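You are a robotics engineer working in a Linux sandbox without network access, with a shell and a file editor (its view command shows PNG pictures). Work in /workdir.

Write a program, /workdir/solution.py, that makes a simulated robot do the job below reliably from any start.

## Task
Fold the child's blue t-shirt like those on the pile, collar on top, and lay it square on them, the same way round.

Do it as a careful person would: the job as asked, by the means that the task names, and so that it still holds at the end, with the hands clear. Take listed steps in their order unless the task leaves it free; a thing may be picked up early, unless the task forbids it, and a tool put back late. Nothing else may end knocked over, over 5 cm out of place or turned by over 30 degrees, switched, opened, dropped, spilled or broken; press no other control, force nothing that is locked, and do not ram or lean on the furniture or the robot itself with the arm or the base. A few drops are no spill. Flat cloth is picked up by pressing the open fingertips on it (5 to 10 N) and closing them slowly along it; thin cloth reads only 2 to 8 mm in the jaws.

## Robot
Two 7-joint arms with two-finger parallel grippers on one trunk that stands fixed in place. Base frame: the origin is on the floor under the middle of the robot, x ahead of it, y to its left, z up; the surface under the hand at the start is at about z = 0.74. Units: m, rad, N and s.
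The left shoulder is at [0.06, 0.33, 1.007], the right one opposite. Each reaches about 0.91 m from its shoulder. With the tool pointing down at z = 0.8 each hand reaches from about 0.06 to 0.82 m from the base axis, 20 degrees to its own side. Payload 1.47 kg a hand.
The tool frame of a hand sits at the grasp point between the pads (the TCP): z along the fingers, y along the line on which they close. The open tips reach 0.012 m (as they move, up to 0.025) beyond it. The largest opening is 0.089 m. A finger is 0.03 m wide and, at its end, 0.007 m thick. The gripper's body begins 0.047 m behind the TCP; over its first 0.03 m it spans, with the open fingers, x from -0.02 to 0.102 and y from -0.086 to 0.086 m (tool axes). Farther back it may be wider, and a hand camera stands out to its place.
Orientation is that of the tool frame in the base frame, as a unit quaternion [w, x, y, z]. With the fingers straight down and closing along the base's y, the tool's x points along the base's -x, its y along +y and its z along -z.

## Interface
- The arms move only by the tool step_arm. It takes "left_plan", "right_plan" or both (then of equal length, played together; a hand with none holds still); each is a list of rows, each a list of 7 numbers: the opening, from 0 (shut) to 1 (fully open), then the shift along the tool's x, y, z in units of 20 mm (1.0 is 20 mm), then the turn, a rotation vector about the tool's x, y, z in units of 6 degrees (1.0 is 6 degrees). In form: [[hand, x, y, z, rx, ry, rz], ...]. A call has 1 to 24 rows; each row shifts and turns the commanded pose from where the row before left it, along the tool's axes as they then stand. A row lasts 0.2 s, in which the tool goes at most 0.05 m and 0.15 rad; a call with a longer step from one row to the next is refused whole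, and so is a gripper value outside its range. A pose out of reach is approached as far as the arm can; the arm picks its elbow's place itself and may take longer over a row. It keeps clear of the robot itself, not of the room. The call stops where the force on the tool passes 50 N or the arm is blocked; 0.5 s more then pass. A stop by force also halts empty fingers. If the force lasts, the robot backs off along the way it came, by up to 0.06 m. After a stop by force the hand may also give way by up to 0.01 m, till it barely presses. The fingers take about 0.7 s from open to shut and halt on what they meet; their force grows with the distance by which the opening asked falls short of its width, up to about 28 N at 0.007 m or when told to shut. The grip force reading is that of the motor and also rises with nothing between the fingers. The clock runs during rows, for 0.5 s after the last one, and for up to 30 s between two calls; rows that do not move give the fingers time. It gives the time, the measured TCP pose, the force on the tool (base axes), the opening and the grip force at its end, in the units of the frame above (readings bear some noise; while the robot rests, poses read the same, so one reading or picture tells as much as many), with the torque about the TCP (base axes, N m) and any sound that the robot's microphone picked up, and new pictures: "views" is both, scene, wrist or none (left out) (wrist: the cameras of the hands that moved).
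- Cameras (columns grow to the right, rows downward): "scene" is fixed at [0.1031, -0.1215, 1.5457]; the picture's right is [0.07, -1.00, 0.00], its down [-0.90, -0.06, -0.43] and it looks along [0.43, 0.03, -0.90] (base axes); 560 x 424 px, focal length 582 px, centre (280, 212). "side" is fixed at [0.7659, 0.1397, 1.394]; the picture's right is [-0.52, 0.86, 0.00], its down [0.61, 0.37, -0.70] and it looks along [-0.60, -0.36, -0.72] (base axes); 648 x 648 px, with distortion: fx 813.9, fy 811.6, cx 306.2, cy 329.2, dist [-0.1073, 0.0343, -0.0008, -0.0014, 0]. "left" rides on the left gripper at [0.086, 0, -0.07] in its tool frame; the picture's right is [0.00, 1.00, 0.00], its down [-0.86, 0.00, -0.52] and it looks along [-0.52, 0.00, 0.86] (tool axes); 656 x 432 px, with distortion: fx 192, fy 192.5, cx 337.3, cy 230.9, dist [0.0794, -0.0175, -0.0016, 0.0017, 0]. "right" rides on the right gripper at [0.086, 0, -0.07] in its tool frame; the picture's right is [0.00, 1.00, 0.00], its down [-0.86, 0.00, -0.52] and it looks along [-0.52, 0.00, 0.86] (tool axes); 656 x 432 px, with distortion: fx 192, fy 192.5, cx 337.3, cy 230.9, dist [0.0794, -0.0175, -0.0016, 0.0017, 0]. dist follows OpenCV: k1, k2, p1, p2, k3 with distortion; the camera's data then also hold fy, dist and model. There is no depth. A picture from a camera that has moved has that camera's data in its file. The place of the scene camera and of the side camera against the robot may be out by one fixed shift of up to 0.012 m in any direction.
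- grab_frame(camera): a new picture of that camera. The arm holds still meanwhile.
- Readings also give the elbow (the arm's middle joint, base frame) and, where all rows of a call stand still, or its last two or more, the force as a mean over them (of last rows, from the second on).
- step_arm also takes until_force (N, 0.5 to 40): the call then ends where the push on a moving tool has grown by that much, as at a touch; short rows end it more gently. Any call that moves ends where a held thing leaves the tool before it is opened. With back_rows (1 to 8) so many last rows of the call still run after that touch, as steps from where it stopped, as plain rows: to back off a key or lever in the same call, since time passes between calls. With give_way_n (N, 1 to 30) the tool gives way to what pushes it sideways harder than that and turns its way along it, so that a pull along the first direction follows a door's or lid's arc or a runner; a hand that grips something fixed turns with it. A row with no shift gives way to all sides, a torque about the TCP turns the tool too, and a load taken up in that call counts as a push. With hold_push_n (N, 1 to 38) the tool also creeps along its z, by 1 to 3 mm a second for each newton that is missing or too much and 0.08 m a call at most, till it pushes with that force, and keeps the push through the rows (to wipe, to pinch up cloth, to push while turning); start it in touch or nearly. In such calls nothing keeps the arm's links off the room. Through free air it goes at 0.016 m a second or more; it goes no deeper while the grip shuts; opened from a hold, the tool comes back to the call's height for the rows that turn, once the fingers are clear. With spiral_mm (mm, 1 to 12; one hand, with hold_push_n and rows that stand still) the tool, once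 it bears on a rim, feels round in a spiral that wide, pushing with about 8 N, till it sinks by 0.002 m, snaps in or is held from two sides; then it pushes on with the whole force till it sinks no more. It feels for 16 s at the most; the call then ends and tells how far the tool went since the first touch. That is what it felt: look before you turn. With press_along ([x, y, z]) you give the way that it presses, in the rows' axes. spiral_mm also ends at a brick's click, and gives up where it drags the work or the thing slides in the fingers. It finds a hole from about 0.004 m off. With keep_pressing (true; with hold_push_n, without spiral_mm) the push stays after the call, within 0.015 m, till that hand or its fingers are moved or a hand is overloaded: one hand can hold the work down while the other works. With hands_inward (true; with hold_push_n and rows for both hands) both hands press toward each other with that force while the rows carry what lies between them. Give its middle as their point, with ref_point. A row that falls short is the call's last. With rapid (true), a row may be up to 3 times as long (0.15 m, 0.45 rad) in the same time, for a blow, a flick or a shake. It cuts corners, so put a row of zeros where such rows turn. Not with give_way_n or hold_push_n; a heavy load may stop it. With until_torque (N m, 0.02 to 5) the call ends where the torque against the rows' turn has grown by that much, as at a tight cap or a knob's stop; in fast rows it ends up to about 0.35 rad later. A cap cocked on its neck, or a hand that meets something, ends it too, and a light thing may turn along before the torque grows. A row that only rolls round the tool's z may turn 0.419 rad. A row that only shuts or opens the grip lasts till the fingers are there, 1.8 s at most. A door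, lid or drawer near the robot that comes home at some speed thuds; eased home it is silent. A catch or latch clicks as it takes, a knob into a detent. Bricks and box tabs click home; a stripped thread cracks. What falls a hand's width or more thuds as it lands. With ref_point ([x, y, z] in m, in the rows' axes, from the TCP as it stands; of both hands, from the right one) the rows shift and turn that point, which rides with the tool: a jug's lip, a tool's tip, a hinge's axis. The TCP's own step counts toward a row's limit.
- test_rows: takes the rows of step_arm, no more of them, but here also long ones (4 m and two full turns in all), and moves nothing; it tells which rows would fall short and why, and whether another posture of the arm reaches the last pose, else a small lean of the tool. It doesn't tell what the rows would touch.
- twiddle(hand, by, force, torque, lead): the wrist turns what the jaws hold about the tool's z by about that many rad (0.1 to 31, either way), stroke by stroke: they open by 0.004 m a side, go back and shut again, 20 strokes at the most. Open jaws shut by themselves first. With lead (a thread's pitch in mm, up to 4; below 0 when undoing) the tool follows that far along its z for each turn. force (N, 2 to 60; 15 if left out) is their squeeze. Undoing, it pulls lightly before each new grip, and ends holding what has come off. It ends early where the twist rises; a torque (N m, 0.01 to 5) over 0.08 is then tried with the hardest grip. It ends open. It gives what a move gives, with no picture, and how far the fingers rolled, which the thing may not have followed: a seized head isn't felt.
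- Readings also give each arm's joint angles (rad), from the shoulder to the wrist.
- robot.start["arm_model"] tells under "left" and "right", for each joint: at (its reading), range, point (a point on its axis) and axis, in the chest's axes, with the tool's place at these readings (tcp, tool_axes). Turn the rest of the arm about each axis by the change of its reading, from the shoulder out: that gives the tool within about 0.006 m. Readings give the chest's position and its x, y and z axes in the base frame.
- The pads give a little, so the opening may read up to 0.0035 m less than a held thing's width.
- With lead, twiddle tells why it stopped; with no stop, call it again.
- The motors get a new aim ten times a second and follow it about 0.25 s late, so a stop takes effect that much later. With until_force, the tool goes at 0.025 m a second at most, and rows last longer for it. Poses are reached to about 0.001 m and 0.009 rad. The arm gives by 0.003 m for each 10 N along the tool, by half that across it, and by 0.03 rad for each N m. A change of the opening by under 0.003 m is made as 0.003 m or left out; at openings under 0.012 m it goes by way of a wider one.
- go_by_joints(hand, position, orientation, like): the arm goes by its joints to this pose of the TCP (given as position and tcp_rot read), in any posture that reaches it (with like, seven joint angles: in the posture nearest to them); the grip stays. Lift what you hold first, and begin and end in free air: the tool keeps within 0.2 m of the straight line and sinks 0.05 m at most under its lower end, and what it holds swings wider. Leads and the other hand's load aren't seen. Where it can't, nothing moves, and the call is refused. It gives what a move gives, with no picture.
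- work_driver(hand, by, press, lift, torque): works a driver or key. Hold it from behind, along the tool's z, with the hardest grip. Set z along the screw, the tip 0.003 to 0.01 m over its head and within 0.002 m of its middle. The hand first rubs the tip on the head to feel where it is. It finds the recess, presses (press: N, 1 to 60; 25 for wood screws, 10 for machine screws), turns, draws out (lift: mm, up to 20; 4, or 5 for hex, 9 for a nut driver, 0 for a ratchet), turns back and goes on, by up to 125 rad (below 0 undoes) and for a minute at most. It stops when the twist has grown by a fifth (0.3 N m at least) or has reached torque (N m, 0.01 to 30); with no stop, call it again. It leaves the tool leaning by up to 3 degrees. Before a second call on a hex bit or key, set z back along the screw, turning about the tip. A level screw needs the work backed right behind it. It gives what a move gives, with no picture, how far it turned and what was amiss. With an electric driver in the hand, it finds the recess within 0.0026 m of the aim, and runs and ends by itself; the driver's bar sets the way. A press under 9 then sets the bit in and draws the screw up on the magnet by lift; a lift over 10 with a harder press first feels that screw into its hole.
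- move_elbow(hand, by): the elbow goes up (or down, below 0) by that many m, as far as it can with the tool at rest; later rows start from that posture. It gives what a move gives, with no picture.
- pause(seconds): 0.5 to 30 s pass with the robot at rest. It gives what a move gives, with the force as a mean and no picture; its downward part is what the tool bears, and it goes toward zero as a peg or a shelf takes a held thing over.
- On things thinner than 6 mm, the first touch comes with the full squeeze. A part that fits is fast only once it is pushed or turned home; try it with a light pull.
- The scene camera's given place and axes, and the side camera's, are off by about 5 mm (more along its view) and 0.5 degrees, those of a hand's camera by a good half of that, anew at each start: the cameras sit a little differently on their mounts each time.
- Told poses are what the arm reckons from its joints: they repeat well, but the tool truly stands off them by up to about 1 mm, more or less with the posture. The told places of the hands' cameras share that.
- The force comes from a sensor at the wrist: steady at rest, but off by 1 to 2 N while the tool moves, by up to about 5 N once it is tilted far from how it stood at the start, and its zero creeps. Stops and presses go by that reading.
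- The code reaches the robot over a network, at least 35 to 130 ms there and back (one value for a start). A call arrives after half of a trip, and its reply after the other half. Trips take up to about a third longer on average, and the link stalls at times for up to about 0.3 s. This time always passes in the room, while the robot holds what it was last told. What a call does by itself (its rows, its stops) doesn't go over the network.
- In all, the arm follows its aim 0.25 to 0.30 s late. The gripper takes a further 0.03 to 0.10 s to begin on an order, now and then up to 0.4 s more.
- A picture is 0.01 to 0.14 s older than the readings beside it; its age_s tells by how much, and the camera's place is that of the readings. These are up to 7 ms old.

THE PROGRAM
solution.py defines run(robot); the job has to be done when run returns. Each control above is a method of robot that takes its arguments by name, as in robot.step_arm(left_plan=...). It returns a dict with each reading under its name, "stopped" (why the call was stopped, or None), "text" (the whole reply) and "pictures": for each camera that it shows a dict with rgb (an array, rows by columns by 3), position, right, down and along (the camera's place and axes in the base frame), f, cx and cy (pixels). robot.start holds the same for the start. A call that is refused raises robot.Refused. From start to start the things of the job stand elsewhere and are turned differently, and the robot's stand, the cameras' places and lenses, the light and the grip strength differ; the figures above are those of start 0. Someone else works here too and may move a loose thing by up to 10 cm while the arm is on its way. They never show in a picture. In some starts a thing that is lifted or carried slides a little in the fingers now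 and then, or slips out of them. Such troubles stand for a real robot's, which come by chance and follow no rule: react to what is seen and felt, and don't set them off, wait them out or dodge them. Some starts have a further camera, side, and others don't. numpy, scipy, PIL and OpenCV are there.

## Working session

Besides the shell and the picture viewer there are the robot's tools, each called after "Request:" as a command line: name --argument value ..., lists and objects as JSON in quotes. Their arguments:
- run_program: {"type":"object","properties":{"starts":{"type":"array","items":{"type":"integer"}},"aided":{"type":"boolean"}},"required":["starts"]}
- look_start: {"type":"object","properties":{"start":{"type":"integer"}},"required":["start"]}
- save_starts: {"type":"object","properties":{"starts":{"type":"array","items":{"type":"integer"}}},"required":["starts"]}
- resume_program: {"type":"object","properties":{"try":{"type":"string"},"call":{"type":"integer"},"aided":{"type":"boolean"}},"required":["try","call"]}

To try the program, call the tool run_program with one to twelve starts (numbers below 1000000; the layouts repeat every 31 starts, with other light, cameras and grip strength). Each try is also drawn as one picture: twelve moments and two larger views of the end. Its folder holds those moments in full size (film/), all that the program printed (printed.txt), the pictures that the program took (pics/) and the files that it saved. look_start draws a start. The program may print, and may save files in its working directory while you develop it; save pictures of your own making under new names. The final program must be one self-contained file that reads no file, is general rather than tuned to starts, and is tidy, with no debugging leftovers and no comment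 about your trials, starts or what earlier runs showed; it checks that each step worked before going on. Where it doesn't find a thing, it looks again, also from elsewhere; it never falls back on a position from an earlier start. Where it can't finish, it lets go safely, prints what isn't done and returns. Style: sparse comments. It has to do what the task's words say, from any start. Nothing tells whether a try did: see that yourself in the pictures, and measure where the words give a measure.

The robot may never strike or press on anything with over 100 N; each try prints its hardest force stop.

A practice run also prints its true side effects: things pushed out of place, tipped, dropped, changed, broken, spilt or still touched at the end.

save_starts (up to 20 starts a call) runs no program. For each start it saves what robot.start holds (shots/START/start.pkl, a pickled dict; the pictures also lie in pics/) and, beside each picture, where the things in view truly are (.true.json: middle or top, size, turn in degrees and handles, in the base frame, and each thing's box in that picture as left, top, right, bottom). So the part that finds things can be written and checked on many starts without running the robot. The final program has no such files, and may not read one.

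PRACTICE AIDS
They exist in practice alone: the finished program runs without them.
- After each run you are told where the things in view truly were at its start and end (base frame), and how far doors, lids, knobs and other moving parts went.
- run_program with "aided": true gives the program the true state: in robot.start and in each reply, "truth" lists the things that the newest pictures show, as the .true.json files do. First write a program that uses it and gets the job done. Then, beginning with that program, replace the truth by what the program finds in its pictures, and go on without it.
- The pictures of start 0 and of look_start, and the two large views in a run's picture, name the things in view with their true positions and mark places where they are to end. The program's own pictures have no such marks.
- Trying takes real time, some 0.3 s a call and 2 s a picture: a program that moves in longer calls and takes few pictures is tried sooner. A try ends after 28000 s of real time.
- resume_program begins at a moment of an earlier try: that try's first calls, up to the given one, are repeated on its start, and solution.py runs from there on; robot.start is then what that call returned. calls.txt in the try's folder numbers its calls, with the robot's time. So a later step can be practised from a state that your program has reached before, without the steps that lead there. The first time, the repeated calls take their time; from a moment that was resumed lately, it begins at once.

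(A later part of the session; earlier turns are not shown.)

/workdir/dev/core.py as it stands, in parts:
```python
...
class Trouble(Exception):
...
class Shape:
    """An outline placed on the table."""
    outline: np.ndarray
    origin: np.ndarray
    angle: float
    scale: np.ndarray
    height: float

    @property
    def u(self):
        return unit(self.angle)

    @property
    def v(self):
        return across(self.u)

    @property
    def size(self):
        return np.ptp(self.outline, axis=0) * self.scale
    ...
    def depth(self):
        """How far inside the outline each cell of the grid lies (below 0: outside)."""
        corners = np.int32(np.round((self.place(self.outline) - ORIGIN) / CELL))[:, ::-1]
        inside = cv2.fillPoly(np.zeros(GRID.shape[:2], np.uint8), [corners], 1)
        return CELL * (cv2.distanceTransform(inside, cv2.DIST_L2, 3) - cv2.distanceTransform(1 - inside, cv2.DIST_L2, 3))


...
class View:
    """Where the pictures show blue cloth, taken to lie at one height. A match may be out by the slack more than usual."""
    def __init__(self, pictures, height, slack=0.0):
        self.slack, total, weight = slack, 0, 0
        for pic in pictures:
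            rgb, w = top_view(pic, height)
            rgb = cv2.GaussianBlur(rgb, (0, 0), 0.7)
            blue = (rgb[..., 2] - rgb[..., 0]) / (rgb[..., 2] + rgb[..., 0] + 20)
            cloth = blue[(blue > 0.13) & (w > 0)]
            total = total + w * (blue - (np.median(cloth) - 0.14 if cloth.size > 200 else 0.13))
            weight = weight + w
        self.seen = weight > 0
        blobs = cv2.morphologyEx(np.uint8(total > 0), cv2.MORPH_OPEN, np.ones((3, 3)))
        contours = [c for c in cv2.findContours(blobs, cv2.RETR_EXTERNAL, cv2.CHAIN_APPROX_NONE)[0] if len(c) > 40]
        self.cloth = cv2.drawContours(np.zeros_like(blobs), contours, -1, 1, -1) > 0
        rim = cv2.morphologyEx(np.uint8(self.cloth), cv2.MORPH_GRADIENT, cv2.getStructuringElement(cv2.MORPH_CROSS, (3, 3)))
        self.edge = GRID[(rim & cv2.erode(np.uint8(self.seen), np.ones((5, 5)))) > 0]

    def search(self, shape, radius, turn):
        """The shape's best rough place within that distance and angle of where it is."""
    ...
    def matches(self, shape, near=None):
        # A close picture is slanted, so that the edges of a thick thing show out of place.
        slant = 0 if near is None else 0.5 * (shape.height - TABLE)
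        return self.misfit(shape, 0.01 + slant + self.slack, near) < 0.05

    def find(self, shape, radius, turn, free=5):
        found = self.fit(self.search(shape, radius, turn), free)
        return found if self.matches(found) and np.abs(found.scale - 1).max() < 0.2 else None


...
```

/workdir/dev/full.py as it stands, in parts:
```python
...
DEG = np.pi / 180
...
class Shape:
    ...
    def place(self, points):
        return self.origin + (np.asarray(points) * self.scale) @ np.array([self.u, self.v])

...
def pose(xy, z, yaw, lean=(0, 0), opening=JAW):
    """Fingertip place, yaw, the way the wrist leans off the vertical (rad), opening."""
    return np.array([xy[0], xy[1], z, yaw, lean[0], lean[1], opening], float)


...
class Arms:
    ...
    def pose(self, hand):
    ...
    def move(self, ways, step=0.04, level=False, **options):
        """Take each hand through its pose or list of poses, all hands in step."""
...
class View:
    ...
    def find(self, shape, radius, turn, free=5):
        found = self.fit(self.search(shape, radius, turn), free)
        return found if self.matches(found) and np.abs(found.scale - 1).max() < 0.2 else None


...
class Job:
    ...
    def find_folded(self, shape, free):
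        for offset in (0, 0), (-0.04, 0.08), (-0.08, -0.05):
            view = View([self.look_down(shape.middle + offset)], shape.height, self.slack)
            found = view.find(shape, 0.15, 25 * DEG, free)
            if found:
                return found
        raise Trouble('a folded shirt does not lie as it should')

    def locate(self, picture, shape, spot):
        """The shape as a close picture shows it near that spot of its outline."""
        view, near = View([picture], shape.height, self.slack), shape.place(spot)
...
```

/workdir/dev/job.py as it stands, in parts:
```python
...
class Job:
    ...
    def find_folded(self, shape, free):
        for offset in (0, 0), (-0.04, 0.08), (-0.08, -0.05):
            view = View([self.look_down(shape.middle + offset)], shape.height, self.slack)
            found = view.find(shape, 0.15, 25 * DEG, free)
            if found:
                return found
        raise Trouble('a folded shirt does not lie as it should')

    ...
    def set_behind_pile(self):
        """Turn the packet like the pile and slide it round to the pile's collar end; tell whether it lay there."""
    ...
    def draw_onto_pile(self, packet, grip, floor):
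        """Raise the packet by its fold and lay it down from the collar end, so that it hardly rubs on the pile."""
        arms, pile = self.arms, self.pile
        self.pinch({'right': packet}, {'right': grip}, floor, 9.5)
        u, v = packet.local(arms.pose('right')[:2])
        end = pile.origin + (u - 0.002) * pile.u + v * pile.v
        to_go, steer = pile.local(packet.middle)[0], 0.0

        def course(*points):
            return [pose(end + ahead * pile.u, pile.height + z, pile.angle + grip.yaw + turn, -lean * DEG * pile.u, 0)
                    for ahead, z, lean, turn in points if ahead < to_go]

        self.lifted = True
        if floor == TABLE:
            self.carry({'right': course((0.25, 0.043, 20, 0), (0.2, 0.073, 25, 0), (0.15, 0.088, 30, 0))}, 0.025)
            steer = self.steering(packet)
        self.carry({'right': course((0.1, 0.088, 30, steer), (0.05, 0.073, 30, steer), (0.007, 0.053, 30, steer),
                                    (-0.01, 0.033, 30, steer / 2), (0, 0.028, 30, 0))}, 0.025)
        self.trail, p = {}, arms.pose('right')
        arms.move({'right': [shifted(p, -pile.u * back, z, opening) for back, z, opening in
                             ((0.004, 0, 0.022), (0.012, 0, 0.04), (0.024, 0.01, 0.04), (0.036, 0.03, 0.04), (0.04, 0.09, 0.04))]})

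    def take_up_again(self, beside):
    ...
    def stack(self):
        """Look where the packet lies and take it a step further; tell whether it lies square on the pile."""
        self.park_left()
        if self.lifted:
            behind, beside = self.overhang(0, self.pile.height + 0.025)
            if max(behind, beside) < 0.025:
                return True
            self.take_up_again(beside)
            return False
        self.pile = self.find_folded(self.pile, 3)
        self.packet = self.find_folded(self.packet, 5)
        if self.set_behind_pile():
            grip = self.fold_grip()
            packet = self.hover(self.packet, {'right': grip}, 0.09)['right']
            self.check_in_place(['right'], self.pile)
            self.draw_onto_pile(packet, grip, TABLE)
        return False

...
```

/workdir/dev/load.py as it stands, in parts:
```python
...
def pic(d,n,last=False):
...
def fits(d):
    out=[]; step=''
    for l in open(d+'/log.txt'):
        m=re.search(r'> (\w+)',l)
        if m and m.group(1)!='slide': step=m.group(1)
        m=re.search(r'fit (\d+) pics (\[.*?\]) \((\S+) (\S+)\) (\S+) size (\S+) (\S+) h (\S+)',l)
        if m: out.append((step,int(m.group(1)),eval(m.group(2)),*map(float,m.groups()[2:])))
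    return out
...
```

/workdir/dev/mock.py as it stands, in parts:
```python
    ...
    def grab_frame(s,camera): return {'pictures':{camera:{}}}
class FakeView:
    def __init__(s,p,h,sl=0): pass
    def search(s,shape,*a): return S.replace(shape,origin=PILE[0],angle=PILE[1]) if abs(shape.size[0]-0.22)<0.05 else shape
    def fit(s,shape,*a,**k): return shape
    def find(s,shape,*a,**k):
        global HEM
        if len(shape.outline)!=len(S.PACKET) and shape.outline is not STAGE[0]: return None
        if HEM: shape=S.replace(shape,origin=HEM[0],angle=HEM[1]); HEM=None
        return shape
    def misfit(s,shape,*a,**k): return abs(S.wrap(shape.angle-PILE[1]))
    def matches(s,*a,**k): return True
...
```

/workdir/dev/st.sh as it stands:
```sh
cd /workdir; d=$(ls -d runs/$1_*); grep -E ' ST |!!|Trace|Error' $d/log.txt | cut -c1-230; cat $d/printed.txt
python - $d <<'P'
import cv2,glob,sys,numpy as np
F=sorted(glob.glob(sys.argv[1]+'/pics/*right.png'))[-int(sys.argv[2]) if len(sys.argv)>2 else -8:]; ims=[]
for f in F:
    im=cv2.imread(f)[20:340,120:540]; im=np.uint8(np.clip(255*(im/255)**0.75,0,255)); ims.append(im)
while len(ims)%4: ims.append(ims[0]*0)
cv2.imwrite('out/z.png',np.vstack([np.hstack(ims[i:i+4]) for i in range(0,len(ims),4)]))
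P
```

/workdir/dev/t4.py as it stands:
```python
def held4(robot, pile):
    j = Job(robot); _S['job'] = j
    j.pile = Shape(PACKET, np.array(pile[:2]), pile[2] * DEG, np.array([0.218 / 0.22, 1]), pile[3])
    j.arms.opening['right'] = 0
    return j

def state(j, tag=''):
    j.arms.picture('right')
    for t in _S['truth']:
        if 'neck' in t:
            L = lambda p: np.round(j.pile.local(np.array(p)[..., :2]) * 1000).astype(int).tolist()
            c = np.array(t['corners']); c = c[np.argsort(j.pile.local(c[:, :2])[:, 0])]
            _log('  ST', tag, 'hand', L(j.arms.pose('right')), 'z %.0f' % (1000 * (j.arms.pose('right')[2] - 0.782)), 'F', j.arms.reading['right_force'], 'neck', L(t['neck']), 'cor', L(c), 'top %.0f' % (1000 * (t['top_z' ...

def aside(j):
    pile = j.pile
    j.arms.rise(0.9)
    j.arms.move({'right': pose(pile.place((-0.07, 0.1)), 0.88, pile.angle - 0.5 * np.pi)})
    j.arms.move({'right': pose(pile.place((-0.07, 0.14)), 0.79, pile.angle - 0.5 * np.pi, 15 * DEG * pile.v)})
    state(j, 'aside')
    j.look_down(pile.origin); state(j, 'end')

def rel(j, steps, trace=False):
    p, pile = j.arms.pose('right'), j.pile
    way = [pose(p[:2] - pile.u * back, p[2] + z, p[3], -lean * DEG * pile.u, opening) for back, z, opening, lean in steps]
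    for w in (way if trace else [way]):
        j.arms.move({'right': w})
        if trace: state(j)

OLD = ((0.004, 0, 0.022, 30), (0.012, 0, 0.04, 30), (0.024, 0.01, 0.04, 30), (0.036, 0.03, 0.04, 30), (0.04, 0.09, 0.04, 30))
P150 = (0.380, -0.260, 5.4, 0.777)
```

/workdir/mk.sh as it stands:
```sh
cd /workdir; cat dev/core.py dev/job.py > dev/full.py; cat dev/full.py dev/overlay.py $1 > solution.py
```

View /workdir/out/z.png

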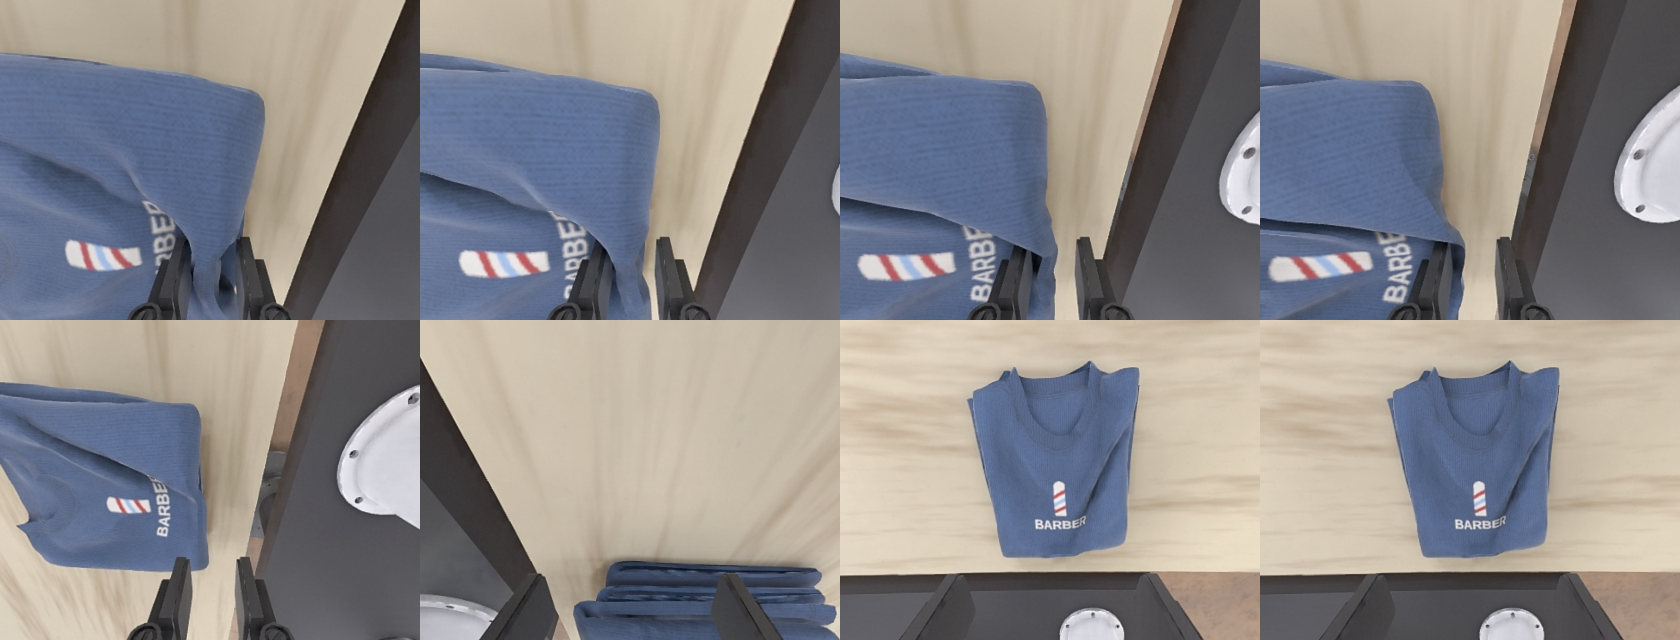

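```bash
cd /workdir; python - <<'E'
p='dev/t4.py'; s=open(p).read()
s=s.replace("""    j.arms.move({'right': pose(pile.place((-0.07, 0.1)), 0.88, pile.angle - 0.5 * np.pi)})
    j.arms.move({'right': pose(pile.place((-0.07, 0.14)), 0.79, pile.angle - 0.5 * np.pi, 15 * DEG * pile.v)})
    state(j, 'aside')
""","")
open(p,'w').write(s)
E
cat > dev/t.py <<'E'
def trial(robot):
    j = held4(robot, P150)
    rel(j, ((0.004, 0, 0.022, 30), (0.012, -0.003, 0.027, 20), (0.024, -0.006, 0.027, 10), (0.022, 0.01, 0.04, 10), (0.022, 0.03, 0.04, 10), (0.022, 0.09, 0.04, 10)), True); aside(j)
E
sh mk.sh "dev/t4.py dev/t.py"
```

```text
(no output)
```

Request:
resume_program --try "runs/069_start150" --call 105 --aided true

```text
start 150: the program ran to its end; ended at 180 s after 15 calls; force stops 0; side effects: none; picture: runs/072_start150/film.png
truly, at the start (base frame, m): small blue t-shirt middle [0.537, 0.142, 0.742], its own corners (two of the hem, then the upper outer ends) [[0.324, -0.048, 0.742], [0.29, 0.283, 0.742], [0.625, 0.404, 0.743], [0.677, -0.098, 0.743]], the middle of its top edge [0.739, 0.162, 0.742], 100% lying open; folded blue t-shirt middle [0.381, -0.264, 0.771], turned -85.0 degrees; folded blue t-shirt middle [0.393, -0.257, 0.75], turned -88.0 degrees
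truly, at the end (base frame, m): small blue t-shirt middle [0.367, -0.265, 0.793], its own corners (two of the hem, then the upper outer ends) [[0.455, -0.224, 0.791], [0.458, -0.298, 0.79], [0.41, -0.218, 0.795], [0.399, -0.308, 0.795]], the middle of its top edge [0.481, -0.26, 0.783], 27% lying open; folded blue t-shirt middle [0.381, -0.264, 0.771], turned -85.0 degrees; folded blue t-shirt middle [0.393, -0.257, 0.75], turned -88.0 degrees
```

```bash
cd /workdir; sh dev/st.sh 072
```

```text
 169.9   ST  hand [-82, -1] z 22 F [-0.1, -0.2, -0.1] neck [102, -10] cor [[-111, 86], [-109, -85], [82, 93], [89, -99]] top 45
 171.4   ST  hand [-90, -1] z 20 F [0.2, 0.0, -0.3] neck [102, -10] cor [[-111, 86], [-109, -85], [82, 93], [89, -99]] top 44
 172.4   ST  hand [-102, -2] z 16 F [0.4, -0.3, -0.1] neck [101, -10] cor [[-114, 86], [-110, -85], [82, 93], [87, -97]] top 39
 173.9   ST  hand [-100, -1] z 32 F [0.3, -0.5, -0.6] neck [101, -10] cor [[-114, 86], [-111, -86], [82, 93], [88, -98]] top 40
 175.1   ST  hand [-101, -2] z 52 F [0.4, -0.1, 0.0] neck [101, -10] cor [[-114, 86], [-111, -86], [82, 93], [88, -98]] top 40
 176.3   ST  hand [-99, -1] z 112 F [0.7, -0.1, 0.7] neck [101, -10] cor [[-114, 86], [-111, -86], [82, 93], [88, -98]] top 40
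 179.6   ST end hand [-61, 6] z 166 F [0.3, -0.4, 0.2] neck [101, -10] cor [[-114, 86], [-111, -86], [82, 93], [88, -98]] top 40
```

View /workdir/out/z.png

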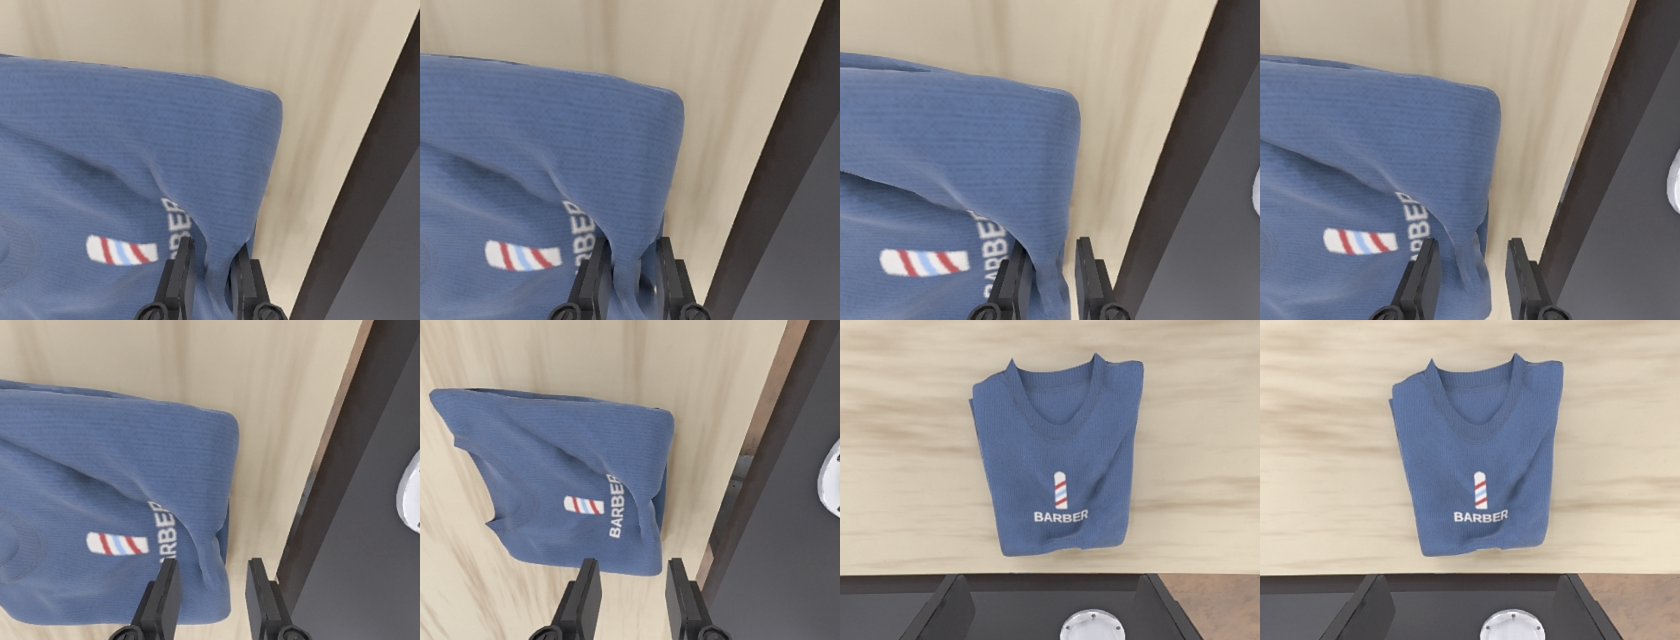

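```bash
cd /workdir; cat > dev/t.py <<'E'
def trial(robot):
    j = held4(robot, P150)
    rel(j, OLD[:4] + ((0.02, 0.045, 0.02, 0), (0.024, 0.015, 0.02, 0), (0.028, 0.0, 0.02, 0), (0.03, -0.008, 0.02, 0), (0.03, 0.03, 0.02, 0), (0.03, 0.09, 0.02, 0)), True); aside(j)
E
sh mk.sh "dev/t4.py dev/t.py"
```

```text
(no output)
```

Request:
resume_program --try "runs/069_start150" --call 105 --aided true

```text
start 150: the program ran to its end; ended at 183 s after 23 calls; force stops 0; side effects: none; picture: runs/073_start150/film.png
truly, at the start (base frame, m): small blue t-shirt middle [0.537, 0.142, 0.742], its own corners (two of the hem, then the upper outer ends) [[0.324, -0.048, 0.742], [0.29, 0.283, 0.742], [0.625, 0.404, 0.743], [0.677, -0.098, 0.743]], the middle of its top edge [0.739, 0.162, 0.742], 100% lying open; folded blue t-shirt middle [0.381, -0.264, 0.771], turned -85.0 degrees; folded blue t-shirt middle [0.393, -0.257, 0.75], turned -88.0 degrees
truly, at the end (base frame, m): small blue t-shirt middle [0.368, -0.265, 0.793], its own corners (two of the hem, then the upper outer ends) [[0.455, -0.224, 0.79], [0.458, -0.298, 0.79], [0.411, -0.218, 0.796], [0.399, -0.308, 0.795]], the middle of its top edge [0.482, -0.26, 0.783], 27% lying open; folded blue t-shirt middle [0.381, -0.264, 0.771], turned -85.0 degrees; folded blue t-shirt middle [0.393, -0.257, 0.75], turned -88.0 degrees
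```

```bash
cd /workdir; sh dev/st.sh 073
```

```text
 169.9   ST  hand [-82, -1] z 22 F [-0.1, -0.2, -0.1] neck [102, -10] cor [[-111, 86], [-109, -85], [82, 93], [89, -99]] top 45
 171.4   ST  hand [-89, -2] z 22 F [0.1, 0.0, -0.4] neck [102, -10] cor [[-112, 85], [-109, -85], [82, 93], [89, -99]] top 44
 172.4   ST  hand [-102, -1] z 32 F [0.4, -0.3, -0.6] neck [102, -10] cor [[-112, 86], [-110, -85], [82, 93], [89, -99]] top 46
 173.4   ST  hand [-114, -2] z 52 F [0.4, -0.4, -0.7] neck [102, -10] cor [[-112, 86], [-109, -85], [82, 93], [89, -99]] top 50
 174.3   ST  hand [-97, -1] z 67 F [-0.4, 0.0, -0.4] neck [102, -10] cor [[-112, 86], [-109, -85], [82, 93], [89, -99]] top 50
 175.3   ST  hand [-102, -1] z 39 F [0.2, -0.7, 0.1] neck [102, -10] cor [[-113, 85], [-109, -85], [82, 93], [89, -99]] top 40
 176.3   ST  hand [-106, -2] z 22 F [0.4, -0.3, 0.3] neck [102, -10] cor [[-112, 86], [-110, -86], [82, 93], [89, -99]] top 35
 177.2   ST  hand [-108, -1] z 16 F [-0.1, -0.6, 0.5] neck [102, -10] cor [[-113, 86], [-110, -87], [82, 93], [89, -99]] top 33
 178.2   ST  hand [-108, -2] z 52 F [0.0, -0.3, -0.1] neck [102, -10] cor [[-113, 86], [-109, -88], [82, 93], [89, -99]] top 34
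 179.4   ST  hand [-107, -2] z 113 F [0.8, -0.7, 0.1] neck [102, -10] cor [[-113, 86], [-109, -88], [82, 93], [89, -99]] top 34
 182.7   ST end hand [-62, 6] z 166 F [0.2, 0.2, 0.4] neck [102, -10] cor [[-113, 86], [-109, -88], [82, 93], [89, -99]] top 34
```

View /workdir/out/z.png

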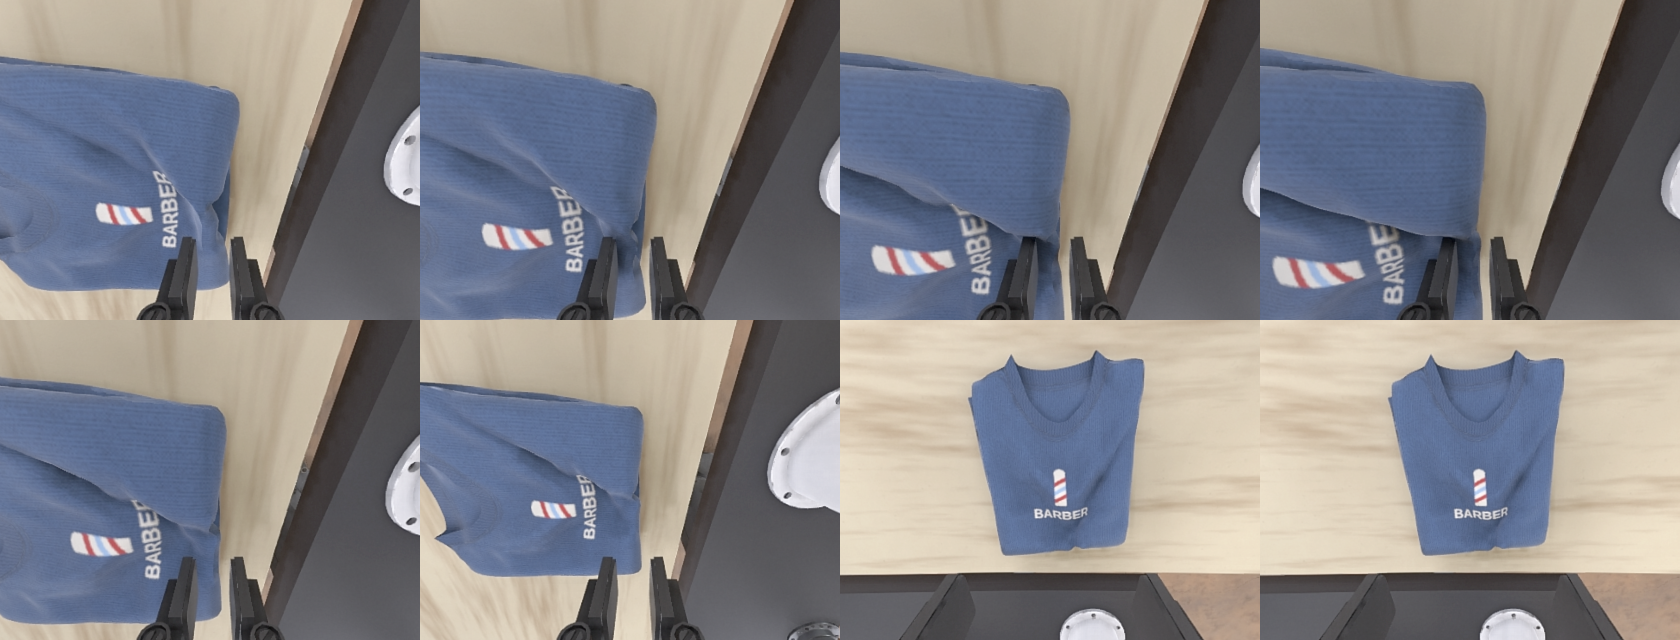

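```bash
cd /workdir; cat >> dev/t4.py <<'E'

def pat(j, opening=0.06, pts=((-0.09, 0.09), (-0.09, 0.05), (-0.097, 0.03), (-0.1, 0.022), (-0.1, 0.09)), trace=True):
    pile = j.pile
    way = [pose(pile.place((u, 0)), pile.height + z, pile.angle - np.pi, opening=opening) for u, z in pts]
    for w in (way if trace else [way]):
        j.arms.move({'right': w})
        if trace: state(j)
E
cat > dev/t.py <<'E'
def trial(robot):
    j = held4(robot, P150)
    rel(j, OLD); pat(j); aside(j)
E
sh mk.sh "dev/t4.py dev/t.py"
```

```text
(no output)
```

Request:
resume_program --try "runs/069_start150" --call 105 --aided true

```text
start 150: the program ran to its end; ended at 182 s after 15 calls; force stops 0; side effects: none; picture: runs/074_start150/film.png
truly, at the start (base frame, m): small blue t-shirt middle [0.537, 0.142, 0.742], its own corners (two of the hem, then the upper outer ends) [[0.324, -0.048, 0.742], [0.29, 0.283, 0.742], [0.625, 0.404, 0.743], [0.677, -0.098, 0.743]], the middle of its top edge [0.739, 0.162, 0.742], 100% lying open; folded blue t-shirt middle [0.381, -0.264, 0.771], turned -85.0 degrees; folded blue t-shirt middle [0.393, -0.257, 0.75], turned -88.0 degrees
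truly, at the end (base frame, m): small blue t-shirt middle [0.368, -0.265, 0.793], its own corners (two of the hem, then the upper outer ends) [[0.455, -0.224, 0.79], [0.458, -0.298, 0.79], [0.411, -0.218, 0.796], [0.399, -0.308, 0.795]], the middle of its top edge [0.482, -0.26, 0.783], 28% lying open; folded blue t-shirt middle [0.381, -0.264, 0.771], turned -85.0 degrees; folded blue t-shirt middle [0.393, -0.257, 0.75], turned -88.0 degrees
```

```bash
cd /workdir; sh dev/st.sh 074
```

```text
 174.3   ST  hand [-88, 1] z 85 F [-0.1, -0.5, -0.1] neck [102, -10] cor [[-112, 85], [-109, -85], [82, 93], [89, -99]] top 49
 175.3   ST  hand [-90, 0] z 45 F [0.6, -0.8, 0.3] neck [102, -10] cor [[-112, 85], [-109, -85], [82, 93], [89, -99]] top 49
 176.8   ST  hand [-96, 0] z 25 F [0.5, -0.3, 0.3] neck [102, -10] cor [[-112, 86], [-110, -86], [82, 93], [89, -99]] top 36
 177.8   ST  hand [-99, 0] z 18 F [0.2, 0.0, -0.3] neck [102, -10] cor [[-113, 86], [-110, -88], [82, 93], [89, -99]] top 32
 179.5   ST  hand [-99, 1] z 84 F [0.2, -0.4, -0.2] neck [102, -10] cor [[-113, 87], [-109, -88], [82, 93], [89, -99]] top 33
 181.8   ST end hand [-62, 6] z 167 F [0.2, 0.2, 0.1] neck [102, -10] cor [[-113, 87], [-109, -88], [82, 93], [89, -99]] top 33
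```

View /workdir/out/z.png

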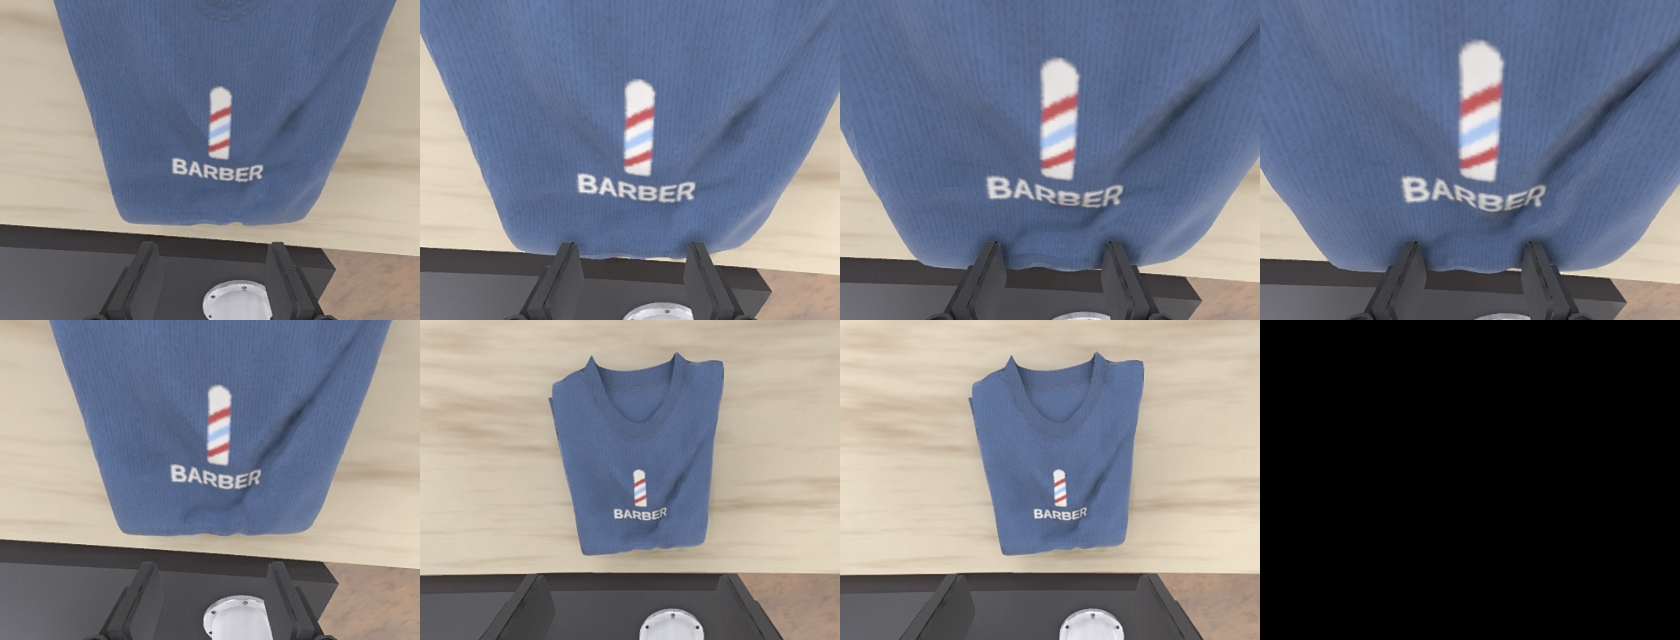

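```bash
cd /workdir; python - <<'E'
p='dev/job.py'; s=open(p).read()
s=s.replace("""(0.036, 0.03, 0.04), (0.04, 0.09, 0.04))]})
""","""(0.036, 0.03, 0.04), (0.04, 0.07, 0.04))]})
        # Pat down the lip that the pinch leaves.
        arms.move({'right': [pose(pile.place((ahead, 0)), pile.height + z, pile.angle - np.pi, opening=0.06)
                             for ahead, z in ((-0.09, 0.09), (-0.09, 0.05), (-0.1, 0.024), (-0.1, 0.09))]}, level=True)
""")
s=s.replace("""        self.packet = self.find_folded(self.packet, 5)
        if self.set_behind_pile():
""","""        self.packet = self.find_folded(self.packet, 5)
        if self.packet.printed < 0.25 * self.pile.printed - 5:
            raise Trouble('the shirt does not show its front like those on the pile')
        if self.set_behind_pile():
""")
open(p,'w').write(s)
p='dev/core.py'; s=open(p).read()
s=s.replace("""    height: float

    @property
    def u""","""    height: float
    printed: int = 0    # cells inside that are not blue

    @property
    def u""")
s=s.replace("""        rim = cv2.morphologyEx(""","""        self.printed = self.cloth & self.seen & (total < 0)
        rim = cv2.morphologyEx(""")
s=s.replace("""        return found if self.matches(found) and""","""        found = replace(found, printed=np.sum(self.printed & (found.depth() > 0.02)))
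        return found if self.matches(found) and""")
open(p,'w').write(s)
E
sh mk.sh; cat dev/load.py; cat > dev/e22.py <<'E'
from load import *
for d in sum([sorted(glob.glob(f'/workdir/runs/{r}*')) for r in sys.argv[1:]],[]):
    L=open(d+'/log.txt').read().split('\n'); F=fits(d); out=[]
    for i,l in enumerate(L):
        if '  packet (' in l or ('  pile (' in l and i>8):
            m=re.search(r'fit (\d+)',L[i-1])
            if not m: continue
            f=[x for x in F if x[1]==int(m.group(1))][0]; h=float(l.split(' h ')[1])
            v=S.View([pic(d,f[2][0])],h); sh=S.Shape(S.PACKET,np.array(f[3:5]),f[5]*S.DEG,np.ones(2),h)
            out.append(('P' if 'pile' in l else '')+str(np.sum(v.printed&(sh.depth()>0.02))))
    print(d.split('/')[-1],*out)
E
cd dev; python e22.py 069 068 066
```

```text
import sys,glob,pickle,cv2,re,numpy as np,importlib.util,os
spec=importlib.util.spec_from_file_location('sol','/workdir/dev/full.py'); S=importlib.util.module_from_spec(spec); sys.modules['sol']=S; spec.loader.exec_module(S)
def pic(d,n,last=False):
    p=pickle.load(open(f'{d}/h{n:03d}.pkl','rb'))
    fs=sorted(glob.glob(d+'/pics/*.png'))[::-1 if last else 1]
    import json
    for f in fs:
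        j=f[:-4]+'.json'
        if os.path.exists(j):
            c=json.load(open(j))
            if np.allclose(c.get('position',[9,9,9]),p['position'],atol=2e-4):
                p['rgb']=cv2.imread(f)[...,::-1].copy(); return p
    raise KeyError(n)
def render(pics,h,c,shapes=(),half=0.15,view=None):
    tot=W=0
    for p in pics:
        rgb,w=S.top_view(p,h); tot,W=tot+rgb*w[...,None],W+w
    im=np.uint8(255*np.clip(tot/np.maximum(W,1e-9)[...,None]/255,0,1)**0.8)[...,::-1].copy(); k=0.3/half
    im=cv2.resize(im,None,fx=k,fy=k,interpolation=cv2.INTER_CUBIC)
    px=lambda p:np.int32(np.round(((np.asarray(p)-S.ORIGIN)/S.CELL+0.5)*k-0.5))[...,::-1]
    for sh,col in zip(shapes,((0,0,255),(0,255,0),(255,255,0))): cv2.polylines(im,[px(sh.place(sh.outline))],True,col,1)
    c=px(c); return cv2.getRectSubPix(im,(300,300),(float(c[0])+.5,float(c[1])+.5))[::-1,::-1].copy()
def fits(d):
    out=[]; step=''
    for l in open(d+'/log.txt'):
        m=re.search(r'> (\w+)',l)
        if m and m.group(1)!='slide': step=m.group(1)
        m=re.search(r'fit (\d+) pics (\[.*?\]) \((\S+) (\S+)\) (\S+) size (\S+) (\S+) h (\S+)',l)
        if m: out.append((step,int(m.group(1)),eval(m.group(2)),*map(float,m.groups()[2:])))
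    return out
def montage(ims,cols,name):
    ims=list(ims)
    while len(ims)%cols: ims.append(ims[0]*0)
    cv2.imwrite('/workdir/out/'+name,np.vstack([np.hstack(ims[i:i+cols]) for i in range(0,len(ims),cols)]))
069_start100 P587 462 P593 456
069_start137 P526 442 P601 453 P527 437
069_start148 P516 484 P603 487
069_start149 P595 470 P603 455
069_start150 P504 472 P593 465
069_start151 P534 413 P628 460
069_start152 P605 443 P616 435
069_start153 P496 456 P601 448
069_start154 P544 468 P596 462
069_start155 P620 439 P622 460
069_start156 P561 445 P626 468
069_start157 P483 462 P601 458
068_start136 P510 442 P606 444 P605 P600 P605 P596 P602
068_start137 P512 422 P598 429 P596 0 P595 0 P215 P214
068_start138 P565 429 P615 456 P614 461
068_start139 P519 450 P592 443
068_start140 P507 434 P600 469 P609 P603 P611 P605 P604
068_start141 P512 453 P594 466 P593 0
068_start142 P583 475 P607 476 P603 495
068_start144 P567 457 P623 455
068_start145 P582 469 P617 492
068_start146
068_start147 P526 463 P623 488
068_start174 P502 P505 P506 P506 P507 P504 P512 P513
066_start108 P517 525 P622 517 P618 511 P628 513 P623 510 P620 506 P619 515 P624 512
066_start112 P511 419 P593 439
066_start113 P473 454 P589 452
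066_start114 P495 448 P593 463
066_start115 P499 449 P596 463
066_start116 P496 462 P599 459
066_start117 P525 435 P596 467
066_start118 P601 488 P608 478
066_start119 P531 468 P606 457
066_start120 P513 449 P604 457
066_start121 P588 480 P610 472
066_start131 P616 491 P623 484
```

```bash
cd /workdir; python - <<'E'
p='dev/job.py'; s=open(p).read()
s=s.replace("""        if self.packet.printed < 0.25 * self.pile.printed - 5:
            raise Trouble('the shirt does not show its front like those on the pile')
""","")
s=s.replace("""            found = view.find(shape, 0.15, 25 * DEG, free)
            if found:
                return found
""","""            found = view.find(shape, 0.15, 25 * DEG, free)
            if found:
                found.printed = np.sum(view.printed & (found.depth() > 0.02))
                if found.printed < 0.25 * shape.printed - 10:
                    raise Trouble('a folded shirt has fallen on its face')
                return found
""")
open(p,'w').write(s)
p='dev/core.py'; s=open(p).read()
s=s.replace("""        found = replace(found, printed=np.sum(self.printed & (found.depth() > 0.02)))
""","")
open(p,'w').write(s)
p='dev/mock.py'; s=open(p).read()
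s=s.replace("class FakeView:\n","class FakeView:\n    printed=False\n")
open(p,'w').write(s)
E
sh mk.sh; python dev/mock.py dev/full.py 2>&1 | cut -c1-200
```

```text
0 t134 j7 2.5 lean fold_sr:6 fold_sl:6 slide:0 find_s:0 fold_a:13 slideP:0 draw_o:23 gap fold_a:31 :31 
1 t118 j7 2.5 lean fold_sr:6 fold_sl:6 fold_a:16 slideP:0 draw_o:30 gap fold_a:31 :31 
2 t130 j7 2.5 lean fold_sr:6 fold_sl:6 slide:0 find_s:0 fold_a:13 slideP:0 draw_o:30 gap fold_a:31 :31 
3 t130 j7 2.7 lean fold_sr:6 fold_sl:6 slide:0 find_s:0 fold_a:13 slideP:0 draw_o:23 gap fold_a:31 :31 
4 t120 j7 2.5 lean fold_sr:6 fold_sl:6 fold_a:16 slideP:0 draw_o:27 gap fold_a:31 :31 
5 t119 j7 2.5 lean fold_sr:6 fold_sl:6 fold_a:15 slideP:0 draw_o:29 gap fold_a:31 :31 
6 t131 j7 2.6 lean fold_sr:6 fold_sl:6 slide:0 find_s:0 fold_a:13 slideP:0 draw_o:26 gap fold_a:31 :31 
7 t121 j7 2.9 lean fold_sr:6 fold_sl:6 fold_a:15 slideP:0 draw_o:23 gap fold_a:22 :25 slideP:34 
8 t130 j7 2.5 lean fold_sr:6 fold_sl:6 slide:0 find_s:0 fold_a:13 slideP:0 draw_o:23 gap fold_a:31 :31 
9 t131 j7 2.5 lean fold_sr:9 fold_sl:6 slide:0 find_s:0 fold_a:13 slideP:0 draw_o:24 gap fold_a:31 :31 
10 t121 j7 2.8 lean fold_sr:6 fold_sl:6 fold_a:15 slideP:2 draw_o:26 gap fold_a:23 :26 
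11 t130 j7 2.5 lean fold_sr:6 fold_sl:6 slide:0 find_s:0 fold_a:13 slideP:0 draw_o:23 gap fold_a:31 :31 
12 t119 j7 2.6 lean fold_sr:6 fold_sl:6 fold_a:16 slideP:0 draw_o:30 gap fold_a:26 :31 
13 t144 j7 2.7 lean fold_sr:22 slide:0 find_s:0 fold_sl:6 fold_a:13 slideP:22 draw_o:30 gap fold_a:31 :31 
14 t132 j7 2.5 lean fold_sr:6 fold_sl:6 slide:0 find_s:0 fold_a:13 slideP:0 draw_o:23 gap fold_a:31 :31 
15 t131 j7 2.5 lean fold_sr:10 fold_sl:6 slide:0 find_s:0 fold_a:13 slideP:0 draw_o:23 gap fold_a:31 :31 
16 t119 j7 2.8 lean fold_sr:6 fold_sl:6 fold_a:15 slideP:0 draw_o:26 gap fold_a:21 :24 slideP:39 
17 t131 j7 2.5 lean fold_sr:9 fold_sl:6 slide:0 find_s:0 fold_a:13 slideP:0 draw_o:23 gap fold_a:31 :31 
18 t132 j7 2.5 lean fold_sr:6 fold_sl:6 slide:0 find_s:0 fold_a:13 slideP:0 draw_o:23 gap fold_a:31 :31 
19 t132 j7 2.7 lean fold_sr:6 fold_sl:6 slide:0 find_s:0 fold_a:13 slideP:0 draw_o:23 gap fold_a:31 :31 
20 t118 j7 2.5 lean fold_sr:6 fold_sl:6 fold_a:14 slideP:0 draw_o:25 gap fold_a:31 :31 
21 t130 j7 2.8 lean fold_sr:7 slide:0 find_s:0 fold_sl:6 fold_a:13 slideP:0 draw_o:23 gap fold_a:31 :31 
22 t129 j7 2.5 lean fold_sr:12 fold_sl:6 slide:0 find_s:0 fold_a:13 slideP:0 draw_o:30 gap fold_a:31 :31 
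23 t129 j7 2.5 lean fold_sr:6 fold_sl:6 slide:0 find_s:0 fold_a:13 slideP:0 draw_o:23 gap fold_a:31 :31 
24 t130 j7 2.5 lean fold_sr:6 fold_sl:6 slide:0 find_s:0 fold_a:13 slideP:0 draw_o:30 gap fold_a:31 :31 
25 t135 j7 2.5 lean fold_sr:6 fold_sl:15 slide:0 find_s:0 fold_a:13 slideP:0 draw_o:27 gap fold_a:31 :31 
26 t130 j7 2.5 lean fold_sr:24 fold_sl:6 slide:0 find_s:0 fold_a:13 slideP:0 draw_o:23 gap fold_a:31 :31 
27 t131 j7 2.5 lean fold_sr:17 fold_sl:6 slide:0 find_s:0 fold_a:13 slideP:3 draw_o:27 gap fold_a:31 :31 
28 t119 j7 2.6 lean fold_sr:6 fold_sl:6 fold_a:16 slideP:0 draw_o:25 gap fold_a:26 :29 
29 t130 j7 2.5 lean fold_sr:15 fold_sl:6 slide:0 find_s:0 fold_a:13 slideP:0 draw_o:24 gap fold_a:31 :31 
30 t133 j7 2.5 lean fold_sr:6 fold_sl:6 slide:0 find_s:0 fold_a:13 slideP:0 draw_o:24 gap fold_a:31 :31 
```

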